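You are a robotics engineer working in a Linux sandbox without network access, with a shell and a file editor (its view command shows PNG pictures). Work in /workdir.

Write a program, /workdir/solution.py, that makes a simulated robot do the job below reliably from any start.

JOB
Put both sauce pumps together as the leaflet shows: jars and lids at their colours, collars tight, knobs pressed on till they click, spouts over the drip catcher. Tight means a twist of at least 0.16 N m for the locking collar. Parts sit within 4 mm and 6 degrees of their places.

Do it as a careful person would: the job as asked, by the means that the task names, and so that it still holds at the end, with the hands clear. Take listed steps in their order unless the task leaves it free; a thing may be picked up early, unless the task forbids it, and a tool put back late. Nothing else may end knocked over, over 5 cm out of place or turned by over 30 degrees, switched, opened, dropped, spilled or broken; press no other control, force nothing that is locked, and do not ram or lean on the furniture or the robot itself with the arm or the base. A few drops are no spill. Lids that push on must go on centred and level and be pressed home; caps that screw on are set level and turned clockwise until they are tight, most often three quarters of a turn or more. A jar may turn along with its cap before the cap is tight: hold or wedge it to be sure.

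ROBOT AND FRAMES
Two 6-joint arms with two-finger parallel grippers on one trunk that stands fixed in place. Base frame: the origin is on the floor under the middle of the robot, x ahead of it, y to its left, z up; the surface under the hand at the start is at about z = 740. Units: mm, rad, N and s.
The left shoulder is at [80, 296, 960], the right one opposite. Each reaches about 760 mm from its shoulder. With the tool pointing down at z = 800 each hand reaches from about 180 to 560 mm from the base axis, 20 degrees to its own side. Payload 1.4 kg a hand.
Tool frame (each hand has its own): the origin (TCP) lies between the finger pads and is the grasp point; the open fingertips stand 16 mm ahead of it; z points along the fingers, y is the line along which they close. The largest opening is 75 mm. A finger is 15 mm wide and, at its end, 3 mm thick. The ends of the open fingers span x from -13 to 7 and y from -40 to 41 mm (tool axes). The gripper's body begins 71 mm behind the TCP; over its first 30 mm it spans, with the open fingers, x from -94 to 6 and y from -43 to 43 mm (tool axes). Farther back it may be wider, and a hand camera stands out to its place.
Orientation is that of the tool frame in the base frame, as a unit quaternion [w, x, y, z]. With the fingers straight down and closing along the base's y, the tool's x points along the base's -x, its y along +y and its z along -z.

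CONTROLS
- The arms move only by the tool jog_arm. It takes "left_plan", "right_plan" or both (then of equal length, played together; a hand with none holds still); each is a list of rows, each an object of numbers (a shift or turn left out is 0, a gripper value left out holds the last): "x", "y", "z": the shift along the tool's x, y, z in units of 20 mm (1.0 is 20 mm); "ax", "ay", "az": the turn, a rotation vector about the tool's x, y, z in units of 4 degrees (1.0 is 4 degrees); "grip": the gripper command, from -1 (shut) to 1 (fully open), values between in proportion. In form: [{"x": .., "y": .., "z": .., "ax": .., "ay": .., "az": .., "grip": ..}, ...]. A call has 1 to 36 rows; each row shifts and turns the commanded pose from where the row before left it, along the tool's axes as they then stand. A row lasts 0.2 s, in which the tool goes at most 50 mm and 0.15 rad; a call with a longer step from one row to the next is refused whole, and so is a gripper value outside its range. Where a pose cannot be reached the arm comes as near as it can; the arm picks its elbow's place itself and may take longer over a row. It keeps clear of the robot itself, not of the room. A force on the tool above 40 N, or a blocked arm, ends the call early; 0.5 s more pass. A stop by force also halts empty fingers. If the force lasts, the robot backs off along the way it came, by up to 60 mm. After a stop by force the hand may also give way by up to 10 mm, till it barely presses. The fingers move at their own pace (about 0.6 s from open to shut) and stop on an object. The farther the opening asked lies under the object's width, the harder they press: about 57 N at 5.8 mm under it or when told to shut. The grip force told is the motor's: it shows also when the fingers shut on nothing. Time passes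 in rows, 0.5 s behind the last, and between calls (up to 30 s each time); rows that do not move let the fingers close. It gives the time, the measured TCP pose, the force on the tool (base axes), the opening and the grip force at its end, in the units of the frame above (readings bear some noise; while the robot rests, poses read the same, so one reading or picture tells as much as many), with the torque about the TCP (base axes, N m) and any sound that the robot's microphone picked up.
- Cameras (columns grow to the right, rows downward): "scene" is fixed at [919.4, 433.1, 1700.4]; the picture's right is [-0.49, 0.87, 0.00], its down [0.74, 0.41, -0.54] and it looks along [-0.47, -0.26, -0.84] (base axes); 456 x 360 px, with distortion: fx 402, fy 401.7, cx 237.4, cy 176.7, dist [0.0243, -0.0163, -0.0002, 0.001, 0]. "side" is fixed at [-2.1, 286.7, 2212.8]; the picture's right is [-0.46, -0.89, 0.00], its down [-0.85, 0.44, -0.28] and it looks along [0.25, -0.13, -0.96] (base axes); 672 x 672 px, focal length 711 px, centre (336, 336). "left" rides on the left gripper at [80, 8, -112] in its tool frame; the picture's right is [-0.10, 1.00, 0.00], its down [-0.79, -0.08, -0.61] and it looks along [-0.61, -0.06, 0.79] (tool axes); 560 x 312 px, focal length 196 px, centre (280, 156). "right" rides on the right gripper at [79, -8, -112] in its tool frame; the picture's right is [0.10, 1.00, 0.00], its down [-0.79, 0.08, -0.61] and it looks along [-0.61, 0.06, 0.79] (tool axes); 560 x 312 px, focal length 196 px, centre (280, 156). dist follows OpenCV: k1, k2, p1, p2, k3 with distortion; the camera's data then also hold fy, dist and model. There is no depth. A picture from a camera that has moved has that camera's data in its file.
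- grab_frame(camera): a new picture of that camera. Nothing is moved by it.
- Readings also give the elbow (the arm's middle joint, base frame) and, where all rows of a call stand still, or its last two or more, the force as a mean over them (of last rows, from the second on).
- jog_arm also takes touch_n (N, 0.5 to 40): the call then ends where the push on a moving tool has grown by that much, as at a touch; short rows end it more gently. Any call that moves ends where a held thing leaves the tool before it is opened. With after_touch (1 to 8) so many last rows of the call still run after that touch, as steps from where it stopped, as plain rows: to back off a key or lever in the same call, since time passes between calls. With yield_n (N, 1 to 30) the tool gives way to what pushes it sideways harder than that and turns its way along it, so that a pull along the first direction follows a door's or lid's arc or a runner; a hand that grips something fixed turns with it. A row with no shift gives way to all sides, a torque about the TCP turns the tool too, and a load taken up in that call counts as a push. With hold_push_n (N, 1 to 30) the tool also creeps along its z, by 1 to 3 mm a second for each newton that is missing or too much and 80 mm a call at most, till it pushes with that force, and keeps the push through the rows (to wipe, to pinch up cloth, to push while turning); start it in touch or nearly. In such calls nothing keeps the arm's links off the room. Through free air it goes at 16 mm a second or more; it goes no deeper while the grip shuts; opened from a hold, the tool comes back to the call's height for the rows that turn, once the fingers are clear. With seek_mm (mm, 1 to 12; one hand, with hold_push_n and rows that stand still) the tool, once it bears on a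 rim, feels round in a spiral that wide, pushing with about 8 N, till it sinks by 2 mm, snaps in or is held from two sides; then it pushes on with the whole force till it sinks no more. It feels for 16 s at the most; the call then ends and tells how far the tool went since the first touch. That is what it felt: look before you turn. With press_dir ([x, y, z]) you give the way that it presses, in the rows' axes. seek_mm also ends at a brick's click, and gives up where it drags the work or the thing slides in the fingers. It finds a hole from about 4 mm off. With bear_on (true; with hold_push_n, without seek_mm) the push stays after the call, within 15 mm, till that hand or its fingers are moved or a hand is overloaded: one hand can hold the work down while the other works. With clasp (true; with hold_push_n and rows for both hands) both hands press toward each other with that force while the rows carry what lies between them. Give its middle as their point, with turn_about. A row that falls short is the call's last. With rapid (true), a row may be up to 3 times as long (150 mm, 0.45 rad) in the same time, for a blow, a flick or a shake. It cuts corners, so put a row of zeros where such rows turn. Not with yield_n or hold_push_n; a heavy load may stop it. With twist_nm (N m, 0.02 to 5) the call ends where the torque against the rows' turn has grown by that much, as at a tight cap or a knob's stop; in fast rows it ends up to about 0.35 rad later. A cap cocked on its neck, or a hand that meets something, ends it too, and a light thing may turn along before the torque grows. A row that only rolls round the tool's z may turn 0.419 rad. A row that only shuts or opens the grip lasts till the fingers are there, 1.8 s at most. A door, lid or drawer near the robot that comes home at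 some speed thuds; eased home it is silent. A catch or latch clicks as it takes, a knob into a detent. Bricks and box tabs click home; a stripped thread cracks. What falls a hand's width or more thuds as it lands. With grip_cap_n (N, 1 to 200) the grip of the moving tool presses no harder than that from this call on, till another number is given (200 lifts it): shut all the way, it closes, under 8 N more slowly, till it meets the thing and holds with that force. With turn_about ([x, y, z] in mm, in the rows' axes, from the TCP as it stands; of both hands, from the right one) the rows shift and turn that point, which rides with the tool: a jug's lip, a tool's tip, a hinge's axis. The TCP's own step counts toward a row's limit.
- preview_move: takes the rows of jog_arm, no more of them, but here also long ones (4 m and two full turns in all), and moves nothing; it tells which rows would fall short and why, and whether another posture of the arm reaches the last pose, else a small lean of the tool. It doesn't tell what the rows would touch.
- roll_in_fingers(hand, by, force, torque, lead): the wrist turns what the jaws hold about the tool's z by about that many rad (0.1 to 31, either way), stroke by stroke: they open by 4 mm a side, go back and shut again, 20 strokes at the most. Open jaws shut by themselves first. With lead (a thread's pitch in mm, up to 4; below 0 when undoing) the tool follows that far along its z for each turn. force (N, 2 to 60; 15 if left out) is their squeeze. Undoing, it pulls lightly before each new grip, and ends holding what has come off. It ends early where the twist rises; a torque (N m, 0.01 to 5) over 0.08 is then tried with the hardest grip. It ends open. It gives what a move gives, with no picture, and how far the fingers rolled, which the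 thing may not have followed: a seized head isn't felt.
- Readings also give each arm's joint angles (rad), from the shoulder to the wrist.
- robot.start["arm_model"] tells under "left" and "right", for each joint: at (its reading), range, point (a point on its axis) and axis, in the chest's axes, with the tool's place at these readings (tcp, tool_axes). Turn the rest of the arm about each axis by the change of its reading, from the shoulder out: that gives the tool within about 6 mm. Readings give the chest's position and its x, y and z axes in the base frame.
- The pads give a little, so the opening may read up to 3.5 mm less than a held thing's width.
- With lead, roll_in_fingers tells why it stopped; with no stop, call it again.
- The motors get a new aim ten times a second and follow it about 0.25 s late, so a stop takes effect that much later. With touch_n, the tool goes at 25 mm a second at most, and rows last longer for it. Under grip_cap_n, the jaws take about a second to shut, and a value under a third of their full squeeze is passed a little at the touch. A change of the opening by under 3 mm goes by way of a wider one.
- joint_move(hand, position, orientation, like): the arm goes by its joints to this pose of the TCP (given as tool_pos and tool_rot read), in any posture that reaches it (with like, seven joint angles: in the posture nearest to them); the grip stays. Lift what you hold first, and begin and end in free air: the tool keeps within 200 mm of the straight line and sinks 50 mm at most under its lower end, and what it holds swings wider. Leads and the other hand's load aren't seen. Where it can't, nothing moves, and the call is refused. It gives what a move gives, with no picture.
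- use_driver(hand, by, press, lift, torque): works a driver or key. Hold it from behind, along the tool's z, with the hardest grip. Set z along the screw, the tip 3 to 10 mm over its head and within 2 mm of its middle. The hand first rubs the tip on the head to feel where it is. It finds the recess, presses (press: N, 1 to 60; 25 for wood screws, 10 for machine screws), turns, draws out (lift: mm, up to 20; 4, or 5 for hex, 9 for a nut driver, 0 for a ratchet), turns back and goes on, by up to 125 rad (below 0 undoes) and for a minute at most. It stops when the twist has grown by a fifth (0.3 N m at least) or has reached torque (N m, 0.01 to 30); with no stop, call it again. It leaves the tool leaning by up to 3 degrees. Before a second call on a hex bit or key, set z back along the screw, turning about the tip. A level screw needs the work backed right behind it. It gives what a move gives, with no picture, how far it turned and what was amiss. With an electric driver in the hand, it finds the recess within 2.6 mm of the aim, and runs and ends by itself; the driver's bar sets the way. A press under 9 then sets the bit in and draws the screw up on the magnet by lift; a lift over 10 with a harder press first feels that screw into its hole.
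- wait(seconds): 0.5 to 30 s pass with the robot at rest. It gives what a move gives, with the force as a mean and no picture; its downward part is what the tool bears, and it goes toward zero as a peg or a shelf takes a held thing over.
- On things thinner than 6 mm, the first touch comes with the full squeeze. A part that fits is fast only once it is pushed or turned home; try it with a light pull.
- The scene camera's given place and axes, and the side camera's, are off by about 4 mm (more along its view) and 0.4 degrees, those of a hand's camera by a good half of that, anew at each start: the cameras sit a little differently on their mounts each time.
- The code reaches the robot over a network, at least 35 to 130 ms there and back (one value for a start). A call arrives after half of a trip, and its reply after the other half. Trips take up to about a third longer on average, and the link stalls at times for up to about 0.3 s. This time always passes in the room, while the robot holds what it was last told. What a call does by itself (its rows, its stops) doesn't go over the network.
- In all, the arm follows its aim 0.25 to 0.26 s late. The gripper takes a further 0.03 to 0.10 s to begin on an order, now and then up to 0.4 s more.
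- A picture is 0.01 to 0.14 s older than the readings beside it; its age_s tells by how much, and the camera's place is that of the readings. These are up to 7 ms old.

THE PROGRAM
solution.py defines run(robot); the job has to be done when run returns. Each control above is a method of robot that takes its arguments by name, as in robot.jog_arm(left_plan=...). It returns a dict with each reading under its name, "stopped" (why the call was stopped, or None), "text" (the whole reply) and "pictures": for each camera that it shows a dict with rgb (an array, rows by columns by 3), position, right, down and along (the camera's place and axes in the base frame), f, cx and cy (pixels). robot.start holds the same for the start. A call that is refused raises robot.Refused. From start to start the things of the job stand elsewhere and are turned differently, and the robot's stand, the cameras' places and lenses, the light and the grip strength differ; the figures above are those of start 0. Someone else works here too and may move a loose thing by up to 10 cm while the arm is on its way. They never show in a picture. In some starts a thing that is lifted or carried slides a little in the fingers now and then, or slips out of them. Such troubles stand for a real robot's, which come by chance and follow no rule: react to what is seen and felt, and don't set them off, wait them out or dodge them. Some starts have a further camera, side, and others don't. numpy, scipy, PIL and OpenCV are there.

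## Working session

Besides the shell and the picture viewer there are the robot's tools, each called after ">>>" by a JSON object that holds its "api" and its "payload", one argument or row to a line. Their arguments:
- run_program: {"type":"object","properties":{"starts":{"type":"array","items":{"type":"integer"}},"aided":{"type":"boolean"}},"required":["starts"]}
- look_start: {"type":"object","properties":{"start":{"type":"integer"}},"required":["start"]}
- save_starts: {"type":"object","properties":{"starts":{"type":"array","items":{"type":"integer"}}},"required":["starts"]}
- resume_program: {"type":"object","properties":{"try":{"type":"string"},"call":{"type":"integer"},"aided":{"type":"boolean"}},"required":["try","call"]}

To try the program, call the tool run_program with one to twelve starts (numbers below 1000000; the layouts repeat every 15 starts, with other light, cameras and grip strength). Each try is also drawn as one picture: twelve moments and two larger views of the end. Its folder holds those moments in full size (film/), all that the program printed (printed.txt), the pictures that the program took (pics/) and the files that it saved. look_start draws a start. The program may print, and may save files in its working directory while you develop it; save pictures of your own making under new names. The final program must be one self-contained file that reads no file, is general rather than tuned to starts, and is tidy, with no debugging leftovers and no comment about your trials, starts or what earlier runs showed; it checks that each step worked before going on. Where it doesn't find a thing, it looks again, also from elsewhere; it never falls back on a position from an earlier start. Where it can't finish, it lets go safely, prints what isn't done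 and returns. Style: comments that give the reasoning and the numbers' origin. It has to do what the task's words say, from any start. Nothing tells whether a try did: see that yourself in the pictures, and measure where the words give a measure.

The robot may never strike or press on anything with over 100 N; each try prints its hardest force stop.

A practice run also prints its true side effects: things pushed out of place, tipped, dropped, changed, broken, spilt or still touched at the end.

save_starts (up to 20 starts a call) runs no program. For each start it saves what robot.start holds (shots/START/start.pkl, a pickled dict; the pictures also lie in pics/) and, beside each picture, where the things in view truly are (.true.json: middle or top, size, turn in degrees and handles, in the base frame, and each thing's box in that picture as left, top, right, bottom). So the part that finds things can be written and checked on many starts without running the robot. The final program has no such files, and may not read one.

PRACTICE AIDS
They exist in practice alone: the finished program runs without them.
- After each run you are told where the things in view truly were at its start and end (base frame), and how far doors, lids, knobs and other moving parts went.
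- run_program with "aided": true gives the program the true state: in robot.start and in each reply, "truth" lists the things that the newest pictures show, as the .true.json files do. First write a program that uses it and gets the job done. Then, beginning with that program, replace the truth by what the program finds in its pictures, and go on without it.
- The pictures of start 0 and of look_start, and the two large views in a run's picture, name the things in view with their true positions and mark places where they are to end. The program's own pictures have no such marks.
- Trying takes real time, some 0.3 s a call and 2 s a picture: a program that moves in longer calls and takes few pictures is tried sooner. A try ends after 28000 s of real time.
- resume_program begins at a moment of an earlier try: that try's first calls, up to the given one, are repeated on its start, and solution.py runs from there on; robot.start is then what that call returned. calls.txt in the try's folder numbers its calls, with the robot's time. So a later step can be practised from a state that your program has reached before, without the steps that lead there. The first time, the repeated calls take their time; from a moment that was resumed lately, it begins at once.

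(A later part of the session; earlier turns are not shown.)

```bash
cd /workdir; cat src/hand.py src/arm.py src/parts.py
```

```text
# ---------------------------------------------------------------- the hand's own shape

# A finger in the tool's frame, traced in the hand camera's pictures: at each z its thickness and its far edge. Its
# near face is flat.
FINGER_Z = np.array([-57.0, -46, -36, -20, -4, 8, 14, 16])
FINGER_THICK = np.array([25.0, 23.3, 18.8, 11.8, 6.8, 5.0, 3.8, 3.2])
FINGER_FAR = np.array([-94.0, -92, -63, -39, -24, -16, -10.5, -8])
FINGER_NEAR, FINGER_TIP = 6.0, 16.0
# The rest as bars (two ends and a radius): motor and wrist, camera, camera stalk.
HAND_BARS = [((-44, 0, -105), (-44, 0, -180), 36), ((86, -8, -120), (86, 8, -120), 22), ((80, 0, -127), (0, 0, -127), 15)]
HAND_BODY = np.array([prism(-43, 0, 51, 46, -101, -58)])


def finger_distance(p, narrow, wide):
    """Distance of points (tool axes) from the room that the fingers sweep between two openings."""
    x, y, z = p[:, 0], np.abs(p[:, 1]), p[:, 2]
    sides = np.stack([np.maximum(x - FINGER_NEAR, 0.7 * (np.interp(z, FINGER_Z, FINGER_FAR) - x)),
                      np.maximum(narrow / 2 - y, 0.92 * (y - wide / 2 - np.interp(z, FINGER_Z, FINGER_THICK))),
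                      np.maximum(z - FINGER_TIP, -71 - z)])
    return np.linalg.norm(np.maximum(sides, 0), axis=0) + np.minimum(sides.max(0), 0)


def body_distance(p):
    """Distance of points (tool axes) from the hand behind the fingers."""
    return np.min([prism_distance(HAND_BODY, p)] + [bar_distance(p, *bar) for bar in HAND_BARS], 0)


def finger_lines(opening):
    """The three edges of each finger that the camera sees: near outer, near inner and far inner."""
    near, inner = np.full(8, FINGER_NEAR), np.full(8, opening / 2 + 0.8)
    return np.array([[np.stack([x, side * y, FINGER_Z], 1) for x, y in
                      ((near, inner + FINGER_THICK - 1.6), (near, inner), (FINGER_FAR, inner))] for side in (-1, 1)])


def hand_mask(picture, mount, opening):
    """The pixels that the hand itself covers."""
    mask = np.zeros((picture.height, picture.width), np.uint8)
    for finger in finger_lines(opening):
        uv = picture.project(apply(inv(mount), finger))
        for k in range(7):
            cv2.fillConvexPoly(mask, cv2.convexHull(np.rint(uv[:, k:k + 2].reshape(-1, 2) * 8).astype(np.int32)), 1, shift=3)
    rack = picture.project(apply(inv(mount), [(6, -68, -58), (6, 68, -58)]))
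    cv2.fillConvexPoly(mask, np.int32([*rack, *(rack[::-1] + [0, picture.height])]), 1)
    return cv2.dilate(mask, np.ones((5, 5), np.uint8)) > 0


class Fingers:
    """The fingers' outline as a shape to fit: it tells where the camera truly sits on the hand."""

    slack, core, tube = 0.0, None, None

    def __init__(self, opening):
        # The edges that stand out against the room, as traced: (z, outer y beyond the pad) and (z, far x).
        outer = [(14, 3.0), (8, 4.2), (-4, 6.05), (-20, 11), (-36, 18), (-48, 23), (-57, 24.2)]
        far = [(13, -10.5), (6, -17), (-4, -23.9), (-16, -31.2), (-28, -39), (-40, -48)]
        pieces = []
        for s in (-1, 1):
            lines = [[(FINGER_NEAR, s * (opening / 2 + y), z) for z, y in outer],
                     [(5.8, s * (opening / 2 + y), FINGER_TIP) for y in (1.3, 2.3)]]
            if opening > 25:
                lines.append([(x, s * (opening / 2 + 0.78), z) for z, x in far])
            pieces += [(np.array(a), np.array(b)) for line in lines for a, b in zip(line, line[1:])]
        self.points = np.array([a + (b - a) * (k + 0.5) / 4 for a, b in pieces for k in range(4)])
        self.along = np.array([unit(b - a) for a, b in pieces for _ in range(4)])

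    def outline(self, eye):
        return self.points, self.along

    def visible(self, points, eye):
        return np.ones(len(points), bool)


# ---------------------------------------------------------------- moving an arm

# A joint comes to rest short of its command by this much (rad), when moved down and up: its friction.
LAG = np.array([[-4, -13, -11, -6, -7, -5], [4, 13, 6, 7.5, 7, 6]]) / 1000
LEVER = np.array([400, 450, 330, 240, 170, 60])  # mm that the tool and its load move for one rad of each joint

# Why the true tool is not where it is read, as (usual value, spread); all are refined from the pictures.
OFFSET, FLEX, PLAY, BASE, WOBBLE = slice(0, 6), slice(6, 12), slice(12, 18), slice(18, 24), slice(24, 30)
ARM_USUAL = np.concatenate([np.radians([0, 0, -0.5, 0.7, 0, 0]),  # joint zeros
                            np.radians([0, 0.05, 0.22, 0.55, 0.3, 0.3]),  # give under gravity, per N m
                            np.radians([-0.17, -0.03, 0, -0.03, -0.08, 0]),  # play, taken up against the motor
                            np.zeros(12)])  # the arm's foot, and a rest that changes with the posture
ARM_SPREAD = np.concatenate([np.radians([1.0, 1.0, 1.5, 2.0, 1.3, 1.5]), np.radians([0.01, 0.05, 0.2, 0.4, 0.5, 0.4]),
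                             np.radians([0.05, 0.04, 0.05, 0.06, 0.06, 0.06]),
                             [3, 3, 3, 0.004, 0.004, 0.004], [0.9, 0.9, 0.9, 0.003, 0.003, 0.003]])


class Trouble(Exception):
    """A step did not go as planned; the caller looks again and tries anew."""


class Arm:
    """One arm. Poses that go in and out are true ones; the readings' error and the joints' lag are made up for here."""

    def __init__(self, robot, hand):
        self.robot, self.hand = robot, hand
        self.error = ARM_USUAL.copy()
        self.lag = np.zeros(6)  # command less reading
        self.aim = None  # the commanded pose, where it is known
        self.held = None
        self.take(robot.start)
        self.given_mount = inv(self.read) @ camera_pose(robot.start['pictures'][hand])
        self.mount = Node(self.given_mount)  # where the camera truly sits on the hand
        self.last_q = self.q  # the posture for which the wobble was last known

    def correct(self, step):
        self.error = self.error + step

    def take(self, reply):
        self.reply = reply
        self.width = float(reply[self.hand + '_grip_width'])
        self.force = np.array(reply[self.hand + '_contact_force'], float)
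        self.take_pose(frame(reply[self.hand + '_tool_pos'], quat_to_matrix(reply[self.hand + '_tool_rot'])))

    def take_pose(self, read):
        self.read, self.q = read, inverse(self.hand, read)
        if self.aim is not None:
            self.lag = inverse(self.hand, self.aim) - self.q

    def joint_terms(self, q, lag):
        return np.hstack([np.eye(6), np.diag(gravity_torque(self.hand, q)), np.diag(np.tanh(lag / 0.003))])

    def foot(self):
        base = frame(arm_base(self.hand))
        return nudge(base, self.error[BASE]) @ inv(base)

    def pose(self):
        """Where the tool truly is."""
        q = self.q + self.joint_terms(self.q, self.lag) @ self.error[:18]
        return self.foot() @ nudge(forward(self.hand, q)[0], self.error[WOBBLE])

    def sensitivity(self):
        """How pose() changes with each term of the error."""
        return np.hstack([tool_jacobian(self.hand, self.q) @ self.joint_terms(self.q, self.lag),
                          adjoint(inv(self.read) @ frame(arm_base(self.hand))), np.eye(6)])

    def joints_for(self, T, start=None):
        """The joint readings at which the tool truly has the pose T, when it comes from the readings start."""
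        true = inverse(self.hand, inv(self.foot()) @ T @ inv(nudge(np.eye(4), self.error[WOBBLE])))
        q = true - self.joint_terms(true, self.lag) @ self.error[:18]
        way = q - (self.q if start is None else start)
        return true - self.joint_terms(q, np.where(np.abs(way) > 0.0005, np.sign(way) * LAG[1], self.lag)) @ self.error[:18]

    def jog(self, rows, **options):
        self.take(self.robot.jog_arm(**{self.hand + '_plan': rows}, **options))
        return self.reply['stopped']

    def resync(self):
        """Makes the commanded pose known again, after a call in which the robot chose its own way."""
        target = forward(self.hand, self.q + np.clip(self.lag, LAG[0], LAG[1]))[0]
        self.aim = target
        self.take(self.robot.joint_move(hand=self.hand, position=[float(v) for v in target[:3, 3]],
                                        orientation=[float(v) for v in matrix_to_quat(target[:3, :3])]))

    def rows_to(self, commands):
        """Rows that lead the commanded pose through the given ones, within the limits of 50 mm and 0.15 rad a row."""
        rows = []
        for T in commands:
            whole = gap(self.aim, T)
            n = max(1, math.ceil(max(np.linalg.norm(whole[:3]) / 49, np.linalg.norm(whole[3:]) / 0.148)))
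            for k in range(n):
                step = gap(self.aim, T) / (n - k)
                self.aim = nudge(self.aim, step)
                rows.append(dict(zip(('x', 'y', 'z', 'ax', 'ay', 'az'),
                                     map(float, np.concatenate([step[:3] / 20, np.degrees(step[3:]) / 4])))))
        return rows

    def run(self, rows, **options):
        for first in range(0, len(rows), 36):
            stopped = self.jog(rows[first:first + 36], **options)
            if stopped or any('out of reach' in key and key.startswith(self.hand) for key in self.reply):
                self.aim = None
                raise Trouble(f'the {self.hand} arm was stopped: {stopped or "out of reach"}')

    def follow(self, path, opening=None, share=1.0, **options):
        """Goes through joint readings, one to a row. Each command leads by the lag that its joint will have."""
        if self.aim is None:
            self.resync()
        commands, at, lag = [], self.q, np.clip(self.lag, 2 * LAG[0], 2 * LAG[1])
        for q in path:
            way = q - at
            moving = np.abs(way) * LEVER > 0.1
            usual = np.where(way > 0, LAG[1], LAG[0])
            # A joint that goes on the same way by a little keeps the lag that it has shown.
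            keeps = (lag * way > 0) & (np.abs(q - self.q) < 0.03) & (np.abs(lag) > 0.5 * np.abs(usual))
            lag = np.where(moving & ~keeps, share * usual, lag)
            at = np.where(moving, q, at)
            commands.append(forward(self.hand, at + lag)[0])
        rows = self.rows_to(commands)
        if opening is not None:
            rows[0]['grip'] = float(opening / 37.5 - 1)
        self.run(rows, **options)

    def line(self, T, pace, start=None):
        """Joint readings along the straight line to the true pose T, about pace mm apart."""
        at, A = (self.q, self.pose()) if start is None else start
        whole = gap(A, T)
        n = max(1, math.ceil(max(np.linalg.norm(whole[:3]), 340 * np.linalg.norm(whole[3:])) / pace))
        path = []
        for k in range(n):
            at = self.joints_for(between(A, T, (k + 1) / n), at)
            path.append(at)
        return path

    def swing(self, q, start, pace=44.0):
        """Joint readings evenly from start to q, no farther apart than a row can go."""
        poses = [forward(self.hand, start + (q - start) * k / 8)[0] for k in range(9)]
        steps = [gap(A, B) for A, B in zip(poses, poses[1:])]
        n = max(1, math.ceil(8 * max(max(np.linalg.norm(s[:3]), 340 * np.linalg.norm(s[3:])) for s in steps) / pace))
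        return [start + (q - start) * (k + 1) / n for k in range(n)]

    def settle(self, T, within=0.5, point=(0, 0, 0), tries=5):
        """Creeps up on the pose T till the point (tool axes) is within so many mm. Reversals are made a little short,
        since a joint is easy to move on, and hard to take back."""
        for _ in range(tries):
            miss = gap(self.pose(), T)
            if np.linalg.norm(miss[:3] + np.cross(miss[3:], point)) < within and np.linalg.norm(miss[3:]) < 0.012:
                return True
            self.follow([self.joints_for(T)], share=0.75)
        return False


# ---------------------------------------------------------------- the parts

# Sizes were measured in close pictures. Each part's frame has its origin under its middle, z up, y to the back.
TABLE, MAT = 740.0, 8.0
POCKET_X, POCKET_Y, POCKET_FLOOR = 50.2, 31.3, 10.0
TRAY_Y, TRAY_FLOOR = -61.0, 7.0
BARREL_Y, RISER_Y = 20.0, -28.0


def outline_of(corners):
    return list(zip(corners, corners[1:] + corners[:1]))


STAND = Shape([prism(0, 31.55, 95, 61.95, 0, 52), prism(0, -61.95, 95, 31.55, 0, 13)],
              [prism(s * POCKET_X, POCKET_Y, 28.5, 53.4, POCKET_FLOOR, 52) for s in (-1, 1)]
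              + [prism(0, TRAY_Y, 82.5, 27.3, TRAY_FLOOR, 13)], step=3.1,
              lines=[line for s in (-1, 1) for line in outline_of(
                  [(s * x, -30.4, z) for x, z in ((20, 32.5), (80, 32.5), (80, 48), (20, 48))])])
JAR = Shape([prism(0, 0, 26.7, 51.7, 0, 85, 6.5)], [prism(0, 0, 24.3, 49.3, 3, 85, 5)], step=2.6)
LID = Shape([prism(0, 0, 28, 53, 0.5, 9)], [disc(0, BARREL_Y, 15.7, 0.5, 9), disc(0, RISER_Y, 10.1, 0.5, 9)], step=2.1)
BODY = Shape([prism(0, 0, 23, 48, 0, 7.3, 8), disc(0, BARREL_Y, 14.8, 7.3, 104), disc(0, RISER_Y, 9.5, 7.3, 92.3)],
             [disc(0, BARREL_Y, 10.8, 10, 104), disc(0, RISER_Y, 5.8, 60, 92.3)], step=2.1)
CATCHER = Shape([prism(0, 0, 79.5, 24.6, 0, 18, 7)], [prism(0, 0, 77.5, 22.6, 2, 18, 6)], step=2.6)
PLUNGER = Shape([disc(0, 0, 10.4, 0, 16), disc(0, 0, 4.9, 16, 89)], step=2.1)
BALL = Shape([], bars=[((0, 0, 0), (0, 0, 0), 6.9)])
SPRING = Shape([disc(0, 0, 10.1, -22.2, 22.2)], step=1.6, slack=0.4,
               core=(np.array([(x, y, z) for x in (-7, 7) for y in (-7, 7) for z in np.linspace(-22, 22, 20)]), np.ones((80, 3)) / 3 ** 0.5))
COLLAR = Shape([disc(0, 0, 19.8, 0, 18.5)], [disc(0, 0, 5.7, 15.5, 18.5)], step=1.6)
KNOB = Shape([disc(0, 0, 9, 0, 13.5), disc(0, 0, 15.2, 13.5, 22.3)], step=1.6)
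SPOUT_AXIS = np.array([(0, 0, 0), (0, 0, 34)] + [(0, -14 + 14 * math.cos(a), 48 + 14 * math.sin(a)) for a in np.linspace(0, math.pi / 2, 4)]
                      + [(0, -57 - 8 * math.sin(a), 54 + 8 * math.cos(a)) for a in np.linspace(0, math.pi / 2, 3)] + [(0, -65, 42)])
SPOUT_LEGS = list(zip(SPOUT_AXIS, SPOUT_AXIS[1:]))
SPOUT = Shape([disc(0, 0, 5.4, 0, 24), disc(0, 0, 9, 24, 28), disc(0, 0, 5.9, 28, 34), disc(0, -65, 5.9, 42, 54)],
              bars=[(a, b, 5.9) for a, b in SPOUT_LEGS[1:-1]], step=1.6,
              tube=(np.vstack([spread(a, b, 1.0) for a, b in SPOUT_LEGS]),
                    np.array([unit(b - a) for a, b in SPOUT_LEGS for _ in spread(a, b, 1.0)]), 5.7))
PLUNGER_HOLDERS = [(-116.7, 105.6), (-46.7, 105.6)]
SPOUT_HOLDERS = [(42.7, 116.6), (114.4, 116.6)]
LID_RAILS = [(105.5, -74.8), (105.5, 68.3)]
SMALL_MAT = Shape([prism(0, 0, 150, 150, 0, MAT)] + [disc(x, y, 14.4, MAT, 18.7) for x, y in PLUNGER_HOLDERS]
                  + [disc(x, -40, 6.7, MAT, 19.5) for x in (-116.4, -56.4)]
                  + [disc(x, y, 10, MAT, 33) for x, y in SPOUT_HOLDERS],
                  [disc(x, y, 5.8, 10, 33) for x, y in SPOUT_HOLDERS]
                  + [disc(x, y, 10.9, MAT, 18.7) for x, y in PLUNGER_HOLDERS], step=4.1)
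LID_MAT = Shape([prism(0, 0, 150, 150, 0, MAT)]
                + [prism(x, y + s * 42.5, 36, 4, MAT, 19.5) for x, y in LID_RAILS for s in (-1, 1)], step=4.1)
LEAFLET = Shape([prism(0, 0, 210, 149.5, -2, 0)], step=8.0,
                lines=[((x, -142.5, 0), (x, 119.5, 0)) for x in (-101, 0, 101)] + [((-202, y, 0), (202, y, 0)) for y in (-55.5, 32, 119.5)])


class Kind:
    """What is known of a kind of part: how many there are, its tint, and the poses in which it rests on level ground,
    each with the turn about the vertical after which it looks the same (0 if it is round)."""

    def __init__(self, name, count, shape, tint, rests, round_=False, step=4.0):
        self.name, self.count, self.shape, self.tint, self.rests, self.round = name, count, shape, tint, rests, round_
        self.cloud, self.step = shape.surface(step), step
        self.least_score = 0.3 if name in ('leaflet', 'spring') else 0.4


def lifted(z, R=None):
    return frame((0, 0, z), R)


LEVEL = np.eye(4)
KINDS = {k.name: k for k in [
    Kind('small mat', 1, SMALL_MAT, 'green', [(LEVEL, 360)]),
    Kind('lid mat', 1, LID_MAT, 'green', [(LEVEL, 360)]),
    Kind('leaflet', 1, LEAFLET, 'grey', [(lifted(142, rot_x(66)), 360)], step=10.0),
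    Kind('stand', 1, STAND, 'grey', [(LEVEL, 360)]),
    *[Kind(colour + ' jar', 1, JAR, colour, [(LEVEL, 180)]) for colour in ('red', 'yellow')],
    *[Kind(colour + ' lid', 1, LID, colour, [(lifted(12), 360), (LEVEL, 360)]) for colour in ('red', 'yellow')],
    Kind('catcher', 1, CATCHER, 'black', [(LEVEL, 180)]),
    Kind('body', 2, BODY, 'grey', [(LEVEL, 360)], step=3.0),
    Kind('plunger', 2, PLUNGER, 'grey', [(LEVEL, 0)], True, 3.0),
    Kind('ball', 2, BALL, 'grey', [(lifted(7), 0)], True, 3.0),
    Kind('spring', 2, SPRING, 'grey', [(lifted(22.5), 0), (lifted(10.4, rot_y(90)), 180)], True, 3.0),
    Kind('collar', 2, COLLAR, 'grey', [(LEVEL, 0)], True, 3.0),
    Kind('knob', 2, KNOB, 'grey', [(LEVEL, 0)], True, 3.0),
    Kind('spout', 2, SPOUT, 'grey', [(lifted(10.8, rot_y(s * 95)), 360) for s in (-1, 1)], step=3.0)]}
```

```bash
cd /workdir; cat src/world.py src/find.py src/x3.py; cat tools/lib.py tools/replay.py tools/det1.py
```

```text
# ---------------------------------------------------------------- where things are

class Thing(Node):
    """A part in the room. While it is held, its pose is kept in the frame of that hand's tool."""

    def __init__(self, kind, T):
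        super().__init__(T)
        self.kind, self.shape, self.name = kind, kind.shape, kind.name
        self.holder = None

    def pose(self):
        return self.T if self.holder is None else self.holder.pose() @ self.T


def own_axes(T, covariance):
    """A covariance given along the room's axes, along the axes of T."""
    A = adjoint(frame(R=T[:3, :3].T))
    return A @ covariance @ A.T


class World:
    """The arms, the things and the latest pictures, all tied together in one filter."""

    def __init__(self, robot):
        self.robot, self.filter = robot, Filter()
        self.arms = {hand: Arm(robot, hand) for hand in SIDE}
        self.things, self.pictures = [], []
        for arm in self.arms.values():
            self.filter.put(arm, [], np.diag(ARM_SPREAD ** 2))
            self.filter.put(arm.mount, [], variances([1.6, 1.6, 3.0], 0.15))
            self.fit_mount(arm, Picture(robot.start['pictures'][arm.hand]))

    def fit_mount(self, arm, picture):
        """The wide open fingers show where the camera sits."""
        fit = Fit([(picture, np.eye(4), [])], Fingers(arm.width), *self.filter.relation(arm.mount, ORIGIN))
        if fit.score > 0.55:
            self.filter.observe(arm.mount, ORIGIN, fit.T, fit.information, fit.pull)

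    def tool_error(self, arm):
        """The terms of the tool pose's error. The wobble is forgotten as the arm leaves the posture it was seen in."""
        kept = np.ones(len(ARM_SPREAD))
        kept[WOBBLE] = math.exp(-np.linalg.norm(arm.q - arm.last_q) / 0.8)
        arm.error, arm.last_q = arm.error * kept, arm.q
        self.filter.put(arm, [(arm, np.diag(kept))], np.diag((1 - kept ** 2) * ARM_SPREAD ** 2))
        return arm.sensitivity()

    def look(self, arm):
        picture = Picture(self.robot.grab_frame(camera=arm.hand)['pictures'][arm.hand])
        arm.take_pose(picture.read @ inv(arm.given_mount))
        error = adjoint(inv(arm.mount.T)) @ self.tool_error(arm)
        picture.T, picture.arm = arm.pose() @ arm.mount.T, arm
        picture.covered = hand_mask(picture, arm.mount.T, arm.width)
        self.filter.put(picture, [(arm, error), (arm.mount, np.eye(6))], variances(0.15, 0.03))
        self.pictures.append(picture)
        return picture

    def forget_pictures(self):
        while self.pictures:
            self.filter.drop(self.pictures.pop())

    def add(self, kind, T, covariance):
        thing = Thing(kind, T)
        self.things.append(thing)
        self.filter.put(thing, [], covariance)
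        return thing

    def remove(self, thing):
        self.things.remove(thing)
        self.filter.drop(thing)

    def in_camera(self, picture, thing):
        return inv(picture.arm.mount.T) @ thing.T if thing.holder is picture.arm else inv(picture.T) @ thing.pose()

    def in_the_way(self, picture, shape, T, but=None):
        """The shapes and poses of the things that may hide a shape at T, all in the picture's frame."""
        middle, others = apply(T, shape.middle), []
        for other in self.things:
            U = self.in_camera(picture, other)
            if other is not but and bar_distance(apply(U, [other.shape.middle]), (0, 0, 0), middle, other.shape.radius)[0] < shape.radius:
                others.append((other.shape, U))
        return others

    def fit(self, picture, thing):
        T, covariance = self.filter.relation(picture.arm.mount if thing.holder else picture, thing)
        return Fit([(picture, np.eye(4), self.in_the_way(picture, thing.shape, T, thing))], thing.shape, T, covariance)

    def accept(self, picture, thing, fit):
        self.filter.observe(picture.arm.mount if thing.holder else picture, thing, fit.T, fit.information, fit.pull)

    def study(self, picture, things=None):
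        """Fits the things, the largest first, and takes in the good fits. Gives each thing's fit."""
        fits = {}
        for thing in sorted(self.things if things is None else things, key=lambda t: -t.shape.radius):
            if thing.holder in (None, picture.arm):
                fit = fits[thing] = self.fit(picture, thing)
                fit.good = fit.count > 20 and fit.score > thing.kind.least_score and fit.surprise < 5
                if fit.good:
                    self.accept(picture, thing, fit)
        return fits

    def mats(self):
        return [thing for thing in self.things if thing.kind.tint == 'green']

    def ground(self, xy):
        """Height of the table or mat at each of the places."""
        z = np.full(len(xy), TABLE)
        for mat in self.mats():
            z[np.abs((xy - mat.T[:2, 3]) @ mat.T[:2, :2]).max(1) < 150] = TABLE + MAT
        return z

    def on_table(self, xy):
        """The table ends a little in front of the mats."""
        return xy[..., 0] > self.mats()[0].T[0, 3] - 203

    def underside(self, kind, T):
        """The ground's heights under the part's lowest points."""
        p = apply(T, kind.cloud)
        return self.ground(p[p[:, 2] < p[:, 2].min() + 6, :2])

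    def grounded(self, kind, T):
        """A scanned pose, moved up or down if it has come to lie over other ground."""
        lowest = apply(T, kind.cloud)[:, 2].min()
        if lowest > TABLE + MAT + 3:
            return T
        return shifted(T, UP * (self.underside(kind, T).mean() - lowest))

    def resting(self, kind, T, mm, deg):
        """Covariance of a resting part's pose. It is level, unless it lies across the edge of a mat."""
        ground = np.hstack([self.underside(kind, shifted(T, (x, y, 0))) for x in (-mm, mm) for y in (-mm, mm)])
        rise, lean = (0.3, 0.15) if np.ptp(ground) == 0 else (0.7 * mm, deg)
        if kind.name == 'spout':
            rise, lean = max(rise, 1.0), max(lean, 2.0)
        middle = frame(apply(T, kind.shape.middle))
        A = adjoint(inv(T) @ middle)
        return self.spinless(kind, A @ variances([mm, mm, rise], [lean, lean, deg]) @ A.T)

    @staticmethod
    def spinless(kind, covariance):
        """A round part's turn about its axis can't be seen and does not matter, so it is held fixed."""
        free = np.array([1, 1, 1, kind.name != 'ball', kind.name != 'ball', not kind.round], float)
        return covariance * np.outer(free, free) + variances(0.01, 0.01)


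# ---------------------------------------------------------------- finding things

def silhouette(picture, kind, T, grow):
    """The pixels that a part at T (in the picture's frame) covers, and so many mm round them."""
    mask = np.zeros(picture.covered.shape, np.uint8)
    p = apply(T, kind.cloud)
    p = p[p[:, 2] > 40]
    uv = np.rint(picture.project(p)).astype(int)
    inside = (uv >= 0).all(1) & (uv < [picture.width, picture.height]).all(1)
    size = np.ceil((kind.step / 2 + grow) * picture.f / p[:, 2]).astype(int)
    for n in np.unique(size[inside]):
        dots = np.zeros_like(mask)
        dots[tuple(uv[inside & (size == n)].T[::-1])] = 1
        mask |= cv2.dilate(dots, cv2.getStructuringElement(cv2.MORPH_ELLIPSE, (2 * n + 1, 2 * n + 1)))
    return mask > 0


class Finder:
    """Finds parts in the pictures that the world holds. Tints, summed over all pictures on a map of the table, propose
    places; there the parts' edges are fitted in several pictures at once. What is found is masked out."""

    CELL = 4.0

    def __init__(self, world, low=(120, -620), high=(850, 850)):
        self.world, self.pictures = world, list(world.pictures)
        self.cells = np.stack(np.meshgrid(*[np.arange(a, b, self.CELL) for a, b in zip(low, high)], indexing='ij'), -1)
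        self.explained = {picture: picture.covered.copy() for picture in self.pictures}

    def heat(self, tint, height, size):
        """How much of the tint the pictures show at that height over each cell, on average over size mm."""
        xy = self.cells.reshape(-1, 2)
        points = np.column_stack([xy, self.world.ground(xy) + height])
        total, weight = np.zeros((2, len(xy)))
        for picture in self.pictures:
            p = apply(inv(picture.T), points)
            at = np.flatnonzero(picture.shows(p))
            u, v = np.rint(picture.project(p[at])).astype(int).T
            w = ~self.explained[picture][v, u] * (300 / np.linalg.norm(p[at], axis=1)) ** 3
            total[at] += w * picture.tint(tint)[v, u]
            weight[at] += w
        total, weight = [cv2.GaussianBlur(a.reshape(self.cells.shape[:2]), (0, 0), size / self.CELL) for a in (total, weight)]
        return total / (weight + 0.25)

    def explain(self, thing):
        for picture in self.pictures:
            T = self.world.in_camera(picture, thing)
            if thing.kind.tint == 'green':  # things lie on the mats, so only their edges are accounted for
                lines = np.zeros(picture.covered.shape, np.uint8)
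                u, v = np.rint(Edges(picture, thing.shape, T, most=9999).uv).astype(int).T
                lines[v, u] = 1
                self.explained[picture] |= cv2.dilate(lines, np.ones((7, 7))) > 0
            else:
                self.explained[picture] |= silhouette(picture, thing.kind, T, 2.0)

    def views(self, shape, T, most):
        """The nearest pictures that show a shape at T unhidden, as a fit takes them."""
        probes = apply(T, shape.middle + 0.3 * (shape.high - shape.low) * np.vstack([np.eye(3), -np.eye(3)]))
        ranked = []
        for picture in self.pictures:
            C = inv(picture.T)
            p = apply(C, probes)
            ok = picture.shows(p)
            if ok.sum() >= 3:
                u, v = np.rint(picture.project(p[ok])).astype(int).T
                ranked.append((((~self.explained[picture][v, u]).sum() + 1) / np.linalg.norm(p.mean(0)) ** 2, picture, C))
        ranked.sort(key=lambda r: -r[0])
        return [(picture, C, self.world.in_the_way(picture, shape, C @ T)) for _, picture, C in ranked[:most]]

    def scan(self, kind, spot, reach, keep):
        """The best few resting poses of a kind with its middle near the spot, by a coarse match of edges."""
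        shape, found = kind.shape, []
        shifts = np.linspace(-reach, reach, 2 * min(10, math.ceil(reach / 2.5)) + 1)
        for rest, period in kind.rests:
            rest = shifted(rest, -apply(rest, shape.middle) * [1, 1, 0])
            base = frame((*spot, self.world.ground(spot[None])[0]))
            views = self.views(shape, base @ rest, 3)
            stride = 30 if shape.radius < 100 else 15
            grid = np.stack(np.meshgrid(shifts, shifts, np.radians([-stride / 3, 0, stride / 3] if period else [0])), -1).reshape(-1, 3)
            moves = np.zeros((len(grid), 6))
            moves[:, [0, 1, 5]] = grid
            for yaw in range(0, period or 1, stride):
                U = frame(R=rot_z(yaw)) @ rest
                edges = [e for picture, C, others in views for e in cues(picture, shape, C @ base @ U, others, 70)]
                if edges:
                    worth = agreement(edges, moves @ adjoint(inv(U)).T, 1.4 if shape.radius < 35 else 2.8)
                    found.append((worth.max(), nudge(base, moves[worth.argmax()]) @ U))
        return [T for _, T in sorted(found, key=lambda f: -f[0])[:keep]]

    def settle(self, kind, T):
        """Fits a part from a rough resting pose."""
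        T = self.world.grounded(kind, T)
        return Fit(self.views(kind.shape, T, 4), kind.shape, T, self.world.resting(kind, T, 4.0, 7.0), 700)

    def adopt(self, kind, T):
        """Adds a part to the world, and lets every picture have its say on it."""
        thing = self.world.add(kind, T, self.world.resting(kind, T, 3.0, 3.0))
        for picture in self.pictures:
            self.world.study(picture, [thing])
        self.explain(thing)
        return thing

    def find_mats(self):
        """The two green mats come first: they are large enough to be fitted while the arms' errors are still unknown.
        Each is the square that covers the most green; the one with the small parts' holders is on the right."""
        green, side = np.minimum(self.heat('green', MAT, 4) * 2, 1).astype(np.float32), round(300 / self.CELL)
        found = []
        for _ in range(2):
            best = (0,)
            for yaw in range(-20, 21, 2):
                turn = cv2.getRotationMatrix2D((side * 0.7, side * 0.7), -yaw, 1)
                turn[:, 2] += turn[:, :2] @ [side * 0.2, side * 0.2]
                square = cv2.warpAffine(np.ones((side, side), np.float32), turn, (round(side * 1.4) | 1,) * 2)
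                covered = cv2.filter2D(green, -1, square, borderType=cv2.BORDER_CONSTANT)
                at = np.unravel_index(covered.argmax(), covered.shape)
                best = max(best, (covered[at], *self.cells[at], -yaw))
            if best[0] < 0.2 * side ** 2:
                return
            found.append(frame((*best[1:3], TABLE), rot_z(best[3] - 90)))
            green[np.abs(self.cells - best[1:3]).max(-1) < 190] = 0
        for name, T in zip(('small mat', 'lid mat'), sorted(found, key=lambda T: T[1, 3])):
            self.world.add(KINDS[name], T, variances([15, 15, 0.2], [0.05, 0.05, 4]))
        # The pictures that show most of a mat go first, and narrow down where the others have to search.
        pairs = [(picture, mat) for picture in self.pictures for mat in self.world.mats()]
        for _ in range(2):
            shown = {(p, m): Edges(p, m.shape, self.world.in_camera(p, m), most=9999).weight.sum() for p, m in pairs}
            pairs = [(p, m) for p, m in sorted(pairs, key=shown.get, reverse=True)
                     if shown[p, m] > 80 and not self.world.study(p, [m])[m].good]
        for mat in self.world.mats():
            self.explain(mat)

    def tinted(self, kind, fit):
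        """The area (mm²) of the fitted part that has its tint, less the area that has not."""
        areas = []
        for picture, C, _ in fit.views:
            mask = silhouette(picture, kind, C @ fit.T, -1.0) & ~self.explained[picture]
            areas.append((2 * picture.tint(kind.tint)[mask] - 1).sum() * (apply(C @ fit.T, kind.shape.middle)[2] / picture.f) ** 2)
        return float(np.mean(areas))

    def missing(self, names):
        return [KINDS[n] for n in names if sum(t.name == n for t in self.world.things) < KINDS[n].count]

    def best_at(self, kinds, spot):
        """The kind and fit that account best for what lies at the spot, or None."""
        options = []
        for kind in kinds:
            for T in self.scan(kind, spot, min(0.45 * kind.shape.radius + 4, 60), 1 if kind.round else 3):
                fit = self.settle(kind, T)
                if fit.count:
                    area = self.tinted(kind, fit)
                    if DEBUG: print('   ', kind.name, apply(fit.T, kind.shape.middle).round(), round(fit.score, 2), round(area), round(fit.count))
                    if fit.score > kind.least_score and (area > 0 or kind.tint == 'grey' and kind.shape.radius > 60):
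                        options.append(((fit.score - 0.25) * math.sqrt(max(area, 1) if kind.shape.radius < 60 or kind.tint != 'grey' else 1), kind, fit))
        return max(options, key=lambda o: o[0])[1:] if options else None

    def find(self, names, near, within, misses=4):
        """Looks for the missing parts among kinds of one tint, at the most promising places within reach of near."""
        liking = np.exp(-0.5 * (np.linalg.norm(self.cells - near, axis=-1) / within) ** 4) * self.world.on_table(self.cells)
        while misses and self.missing(names):
            kinds = self.missing(names)
            size = min(kind.shape.radius for kind in kinds) * 0.35
            heat = self.heat(kinds[0].tint, 8, size)
            heat = (heat - 0.7 * cv2.GaussianBlur(heat, (0, 0), (2 * size + 20) / self.CELL)) * liking  # parts stand alone
            if heat.max() < 0.08:
                return
            spot = self.cells[np.unravel_index(heat.argmax(), heat.shape)]
            best = self.best_at(kinds, spot)
            if DEBUG: print(spot, round(heat.max(), 2), best and best[0].name)
            if best:
                self.adopt(best[0], best[1].T)
            else:
                liking = liking * (np.linalg.norm(self.cells - spot, axis=-1) > max(1.5 * size, 25))
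                misses -= 1

    def find_all(self):
        small, large = [mat.T for mat in self.world.mats()]
        middle = (small[:2, 3] + large[:2, 3]) / 2
        for colour in ('red', 'yellow'):
            self.find([colour + ' lid', colour + ' jar'], large[:2, 3], 400)
        for kind in self.missing(['leaflet']):
            best = self.best_at([kind], middle + [240, 0])
            if best:
                self.adopt(kind, best[1].T)
        self.find(['stand'], middle, 180)
        self.find(['catcher'], large[:2, 3], 400)
        self.find(['body'], large[:2, 3], 450)
        for x, y in PLUNGER_HOLDERS:
            fit = self.settle(KINDS['plunger'], small @ frame((x, y, MAT)))
            if DEBUG: print('plunger', fit.score)
            if fit.score > 0.4:
                self.adopt(KINDS['plunger'], fit.T)
        self.find(['collar', 'knob', 'spout', 'spring', 'ball', 'plunger'], small[:2, 3] + [0, 80], 520, 10)
import pickle,time
np.set_printoptions(precision=2, suppress=True, linewidth=160)
CAM_NOM={'left':frame([80,8,-112],nearest_rotation(np.array([[-.1,1,0],[-.79,-.08,-.61],[-.61,-.06,.79]]).T)),
         'right':frame([79,-8,-112],nearest_rotation(np.array([[.1,1,0],[-.79,.08,-.61],[-.61,.06,.79]]).T))}
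def tool_at(hand,az,r,z,tilt,roll=0):
    R=rot_z(az*SIDE[hand])
    return frame(arm_base(hand)*[1,1,0]+R@[r,0,z],R@rot_y(-tilt)@rot_z(roll*SIDE[hand])@DOWN)
SURVEY={'left':[(-30,300,960,-10,0),(-25,400,960,10,10),(10,430,960,15,-10),(35,420,960,10,10),(45,300,960,-12,-15),(5,290,960,-12,0),(-45,380,950,0,-50)],
 'right':[(-35,300,950,-12,0),(-45,400,950,0,20),(-25,420,950,10,0),(0,420,950,10,-10),(10,290,950,-12,0),(-10,360,930,0,60),(-55,400,950,8,-30)]}
def strip(r): return {k:v for k,v in r.items() if k not in('text','pictures','truth')}
def run(robot):
    log=[]; A={h:Arm(robot,h) for h in SIDE}
    def snap(a,tag):
        r=robot.grab_frame(camera=a.hand)
        log.append(dict(kind='pic',tag=tag,hand=a.hand,cam=a.hand,lag=a.lag.copy(),pic=r['pictures'][a.hand],truth=r.get("truth"),r=strip(a.reply)))
    def go(a,T,**k):
        try: a.follow(a.swing(a.joints_for(T),a.q),**k)
        except Trouble as e: print(e,a.reply['text'][:300])
    for a in A.values(): log.append(dict(kind='pic',tag='start',hand=a.hand,cam=a.hand,lag=a.lag.copy(),pic=robot.start['pictures'][a.hand],truth=robot.start.get('truth'),r=strip(robot.start)))
    go(A['right'],tool_at('right',20,270,980,0))
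    for h,a in A.items():
        for k,v in enumerate(SURVEY[h]):
            T=tool_at(h,*v); go(a,T,opening=0); 
            snap(a,'survey')
        go(a,tool_at(h,20,270,980,0),opening=75); snap(a,'park')
    pickle.dump(log,open('log.pkl','wb'))
    import os
    n=int(os.getcwd().split('start')[-1])
    if n in(1,2,3): steps(robot,A['left'],n)
    if n==4: probe(robot,A)
def long_rows(a,Ts):
    rows=[];at=a.aim
    for T in Ts:
        s=gap(at,T); at=T; rows.append(dict(zip(('x','y','z','ax','ay','az'),map(float,np.r_[s[:3]/20,np.degrees(s[3:])/4]))))
    return rows
def steps(robot,a,n):
    out=[]; rnd=np.random.default_rng(n)
    a.follow(a.swing(a.joints_for(tool_at('left',-25,340,930,0,20)),a.q))
    c=inverse('left',a.aim); way=np.ones(6)
    def send(c):
        rows=a.rows_to([forward('left',c)[0]]); t=a.reply['time_s']; a.run(rows); out.append((a.reply['time_s'],c.copy(),a.q.copy(),strip(a.reply),1))
    for k in range(40):
        if k%5==0: way=rnd.choice([-1,1],6); c=c+way*(LAG[1]-LAG[0])*rnd.uniform(.5,1.3,6)
        elif k%5==4 and k%2: c=c+way*.03
        else: c=c+way*rnd.uniform(0,.004,6)
        send(c)
        for w in ([.5,.5,2] if k%5 in(0,3) else [.5]):
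            a.take(robot.wait(seconds=w)); out.append((a.reply['time_s'],c.copy(),a.q.copy(),strip(a.reply),0))
    pickle.dump(out,open('steps.pkl','wb'))
def probe(robot,A):
    out=[]; a=A['right']
    H=np.array([440,80,900.]); l=A['left']
    l.follow(l.swing(l.joints_for(frame(H,rot_z(-45)@DOWN)),l.q),opening=30); 
    for tilt in (90,70):
      R=rot_z(45)@rot_y(-tilt)@DOWN
      for dz in(-70,-55,-45,-35,-25):
        r=robot.preview_move(right_plan=long_rows(a,[frame(l.read[:3,3]+[40,-190,dz],R),frame(l.read[:3,3]+[-40,-40,dz],R),frame(l.read[:3,3]+[-20,-20,dz],R),frame(l.read[:3,3]+[0,0,dz],R)]))
        out.append((('hand',tilt,dz),r))
    pickle.dump(out,open('probe.pkl','wb'))
import sys,pickle,time,os;sys.path[:0]=['/workdir/tools']
from zoom import *
for _f in open('/workdir/src/ORDER').read().split(): exec(compile(open(f'/workdir/src/{_f}.py').read(),f'/workdir/src/{_f}.py','exec'))
np.set_printoptions(precision=2, suppress=True, linewidth=170)
def draw(pic,items,box=None,s=3,gamma=.8):
    box=box or (0,0,pic.width,pic.height)
    c=crop(pic.rgb,*box,s,gamma,grid=0)
    for e in items:
        if isinstance(e,Fit):
            k=0; E=[]
            for ed,_ in e.seen:
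                if ed.picture is pic: E.append((ed.uv,e.found[k:k+len(ed.uv)]))
                k+=len(ed.uv)
        else: E=[(e.uv,np.ones(len(e.uv)))]
        for uv,fo in E:
            for (u,v),w in zip(uv,fo):
                cv2.circle(c,(int((u-box[0]+.5)*s*4-2),int((v-box[1]+.5)*s*4-2)),2 if s<3 else 3,(0,0,255) if w>.3 else (255,0,255),-1,cv2.LINE_AA,2)
    return c
def read_pose(h,r): return frame(r[h+'_tool_pos'],quat_to_matrix(r[h+'_tool_rot']))
SURVEYS=['006_start0']+[f'007_start{s}' for s in (1,2,3,4,5,7,8,9,11,12,13,14)]
from lib import *
class Replay:
    """plays a survey log as a robot"""
    def __init__(s,run):
        s.L=pics(run); s.start=dict(s.L[0]['r'],pictures={e['hand']:e['pic'] for e in s.L[:2]})
        s.truth={}
        for e in s.L:
            for t in e['truth'] or []: s.truth[(t['name'],*t['centre'])]=t
        s.truth=list(s.truth.values())
    def grab_frame(s,camera): return {'pictures':{camera:s.e['pic']}}
    def look(s,W,k):
        s.e=e=s.L[k]; a=W.arms[e['hand']]; a.take(e['r']); a.lag=e['lag']; p=W.look(a); p.k=k; return p
NAMES={'pump stand':'stand','red sauce jar':'red jar','yellow sauce jar':'yellow jar','red jar lid':'red lid','yellow jar lid':'yellow lid','drip catcher':'catcher','pump body':'body','pump plunger':'plunger','valve ball':'ball','pump spring':'spring','pump spout':'spout'}
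def kind_of(t): return NAMES.get(t['name']) or ('collar' if 'collar' in t['name'] else 'knob' if 'knob' in t['name'] else None)
from replay import *
import lib
REG=pickle.load(open('/workdir/view/reg.pkl','rb'))
idx=eval(sys.argv[1]); lib.DEBUG=len(sys.argv)>2
for run in [SURVEYS[i] for i in idx]:
    t0=time.time(); R=Replay(run); W=World(R)
    for k in range(2,18): R.look(W,k)
    F=Finder(W); F.find_mats(); F.find_all(); th=dict(REG[run]['things'])
    G=th['small mat']@inv(W.things[0].T)
    # align by the things that match
    A=[];B=[]
    for t in W.things:
        if t.name in('red lid','yellow lid','stand','small mat'): A.append(t.T[:2,3]);B.append(th[t.name][:2,3])
    M=cv2.estimateAffinePartial2D(np.array(A),np.array(B),method=cv2.LMEDS)[0]; a=math.degrees(math.atan2(M[1,0],M[0,0])); Rz=rot_z(a); G=frame([*(np.mean(B,0)-Rz[:2,:2]@np.mean(A,0)),0],Rz)
    res=[]; used=set()
    for t in R.truth:
        k=kind_of(t)
        if not k: continue
        c=[(np.linalg.norm(apply(G@x.T,x.shape.middle)-t['centre']),x) for x in W.things if x.name==k]
        d,x=min(c,key=lambda c:c[0]) if c else (999,None)
        if d>4: res.append(f"{k}{t['centre']}t{t['tilt']}:{d:.0f}")
        elif not x.kind.round and k!='spout':
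            Rm=(G@x.T)[:3,:3]; dy=wrap(math.degrees(math.atan2(Rm[1,0],Rm[0,0]))-t['yaw'])
            if x.kind.rests[0][1]==180: dy=wrap(2*dy)/2
            if abs(dy)>3: res.append(f"{k} yaw {dy:.0f}")
    print(run,round(time.time()-t0),'missing',[k.name for k in F.missing(KINDS)],res,flush=True)
    pickle.dump(dict(cams={p.k:p.T for p in W.pictures},things=[(t.name,t.T) for t in W.things]),open(f'/workdir/view/det_{run}.pkl','wb'))
```

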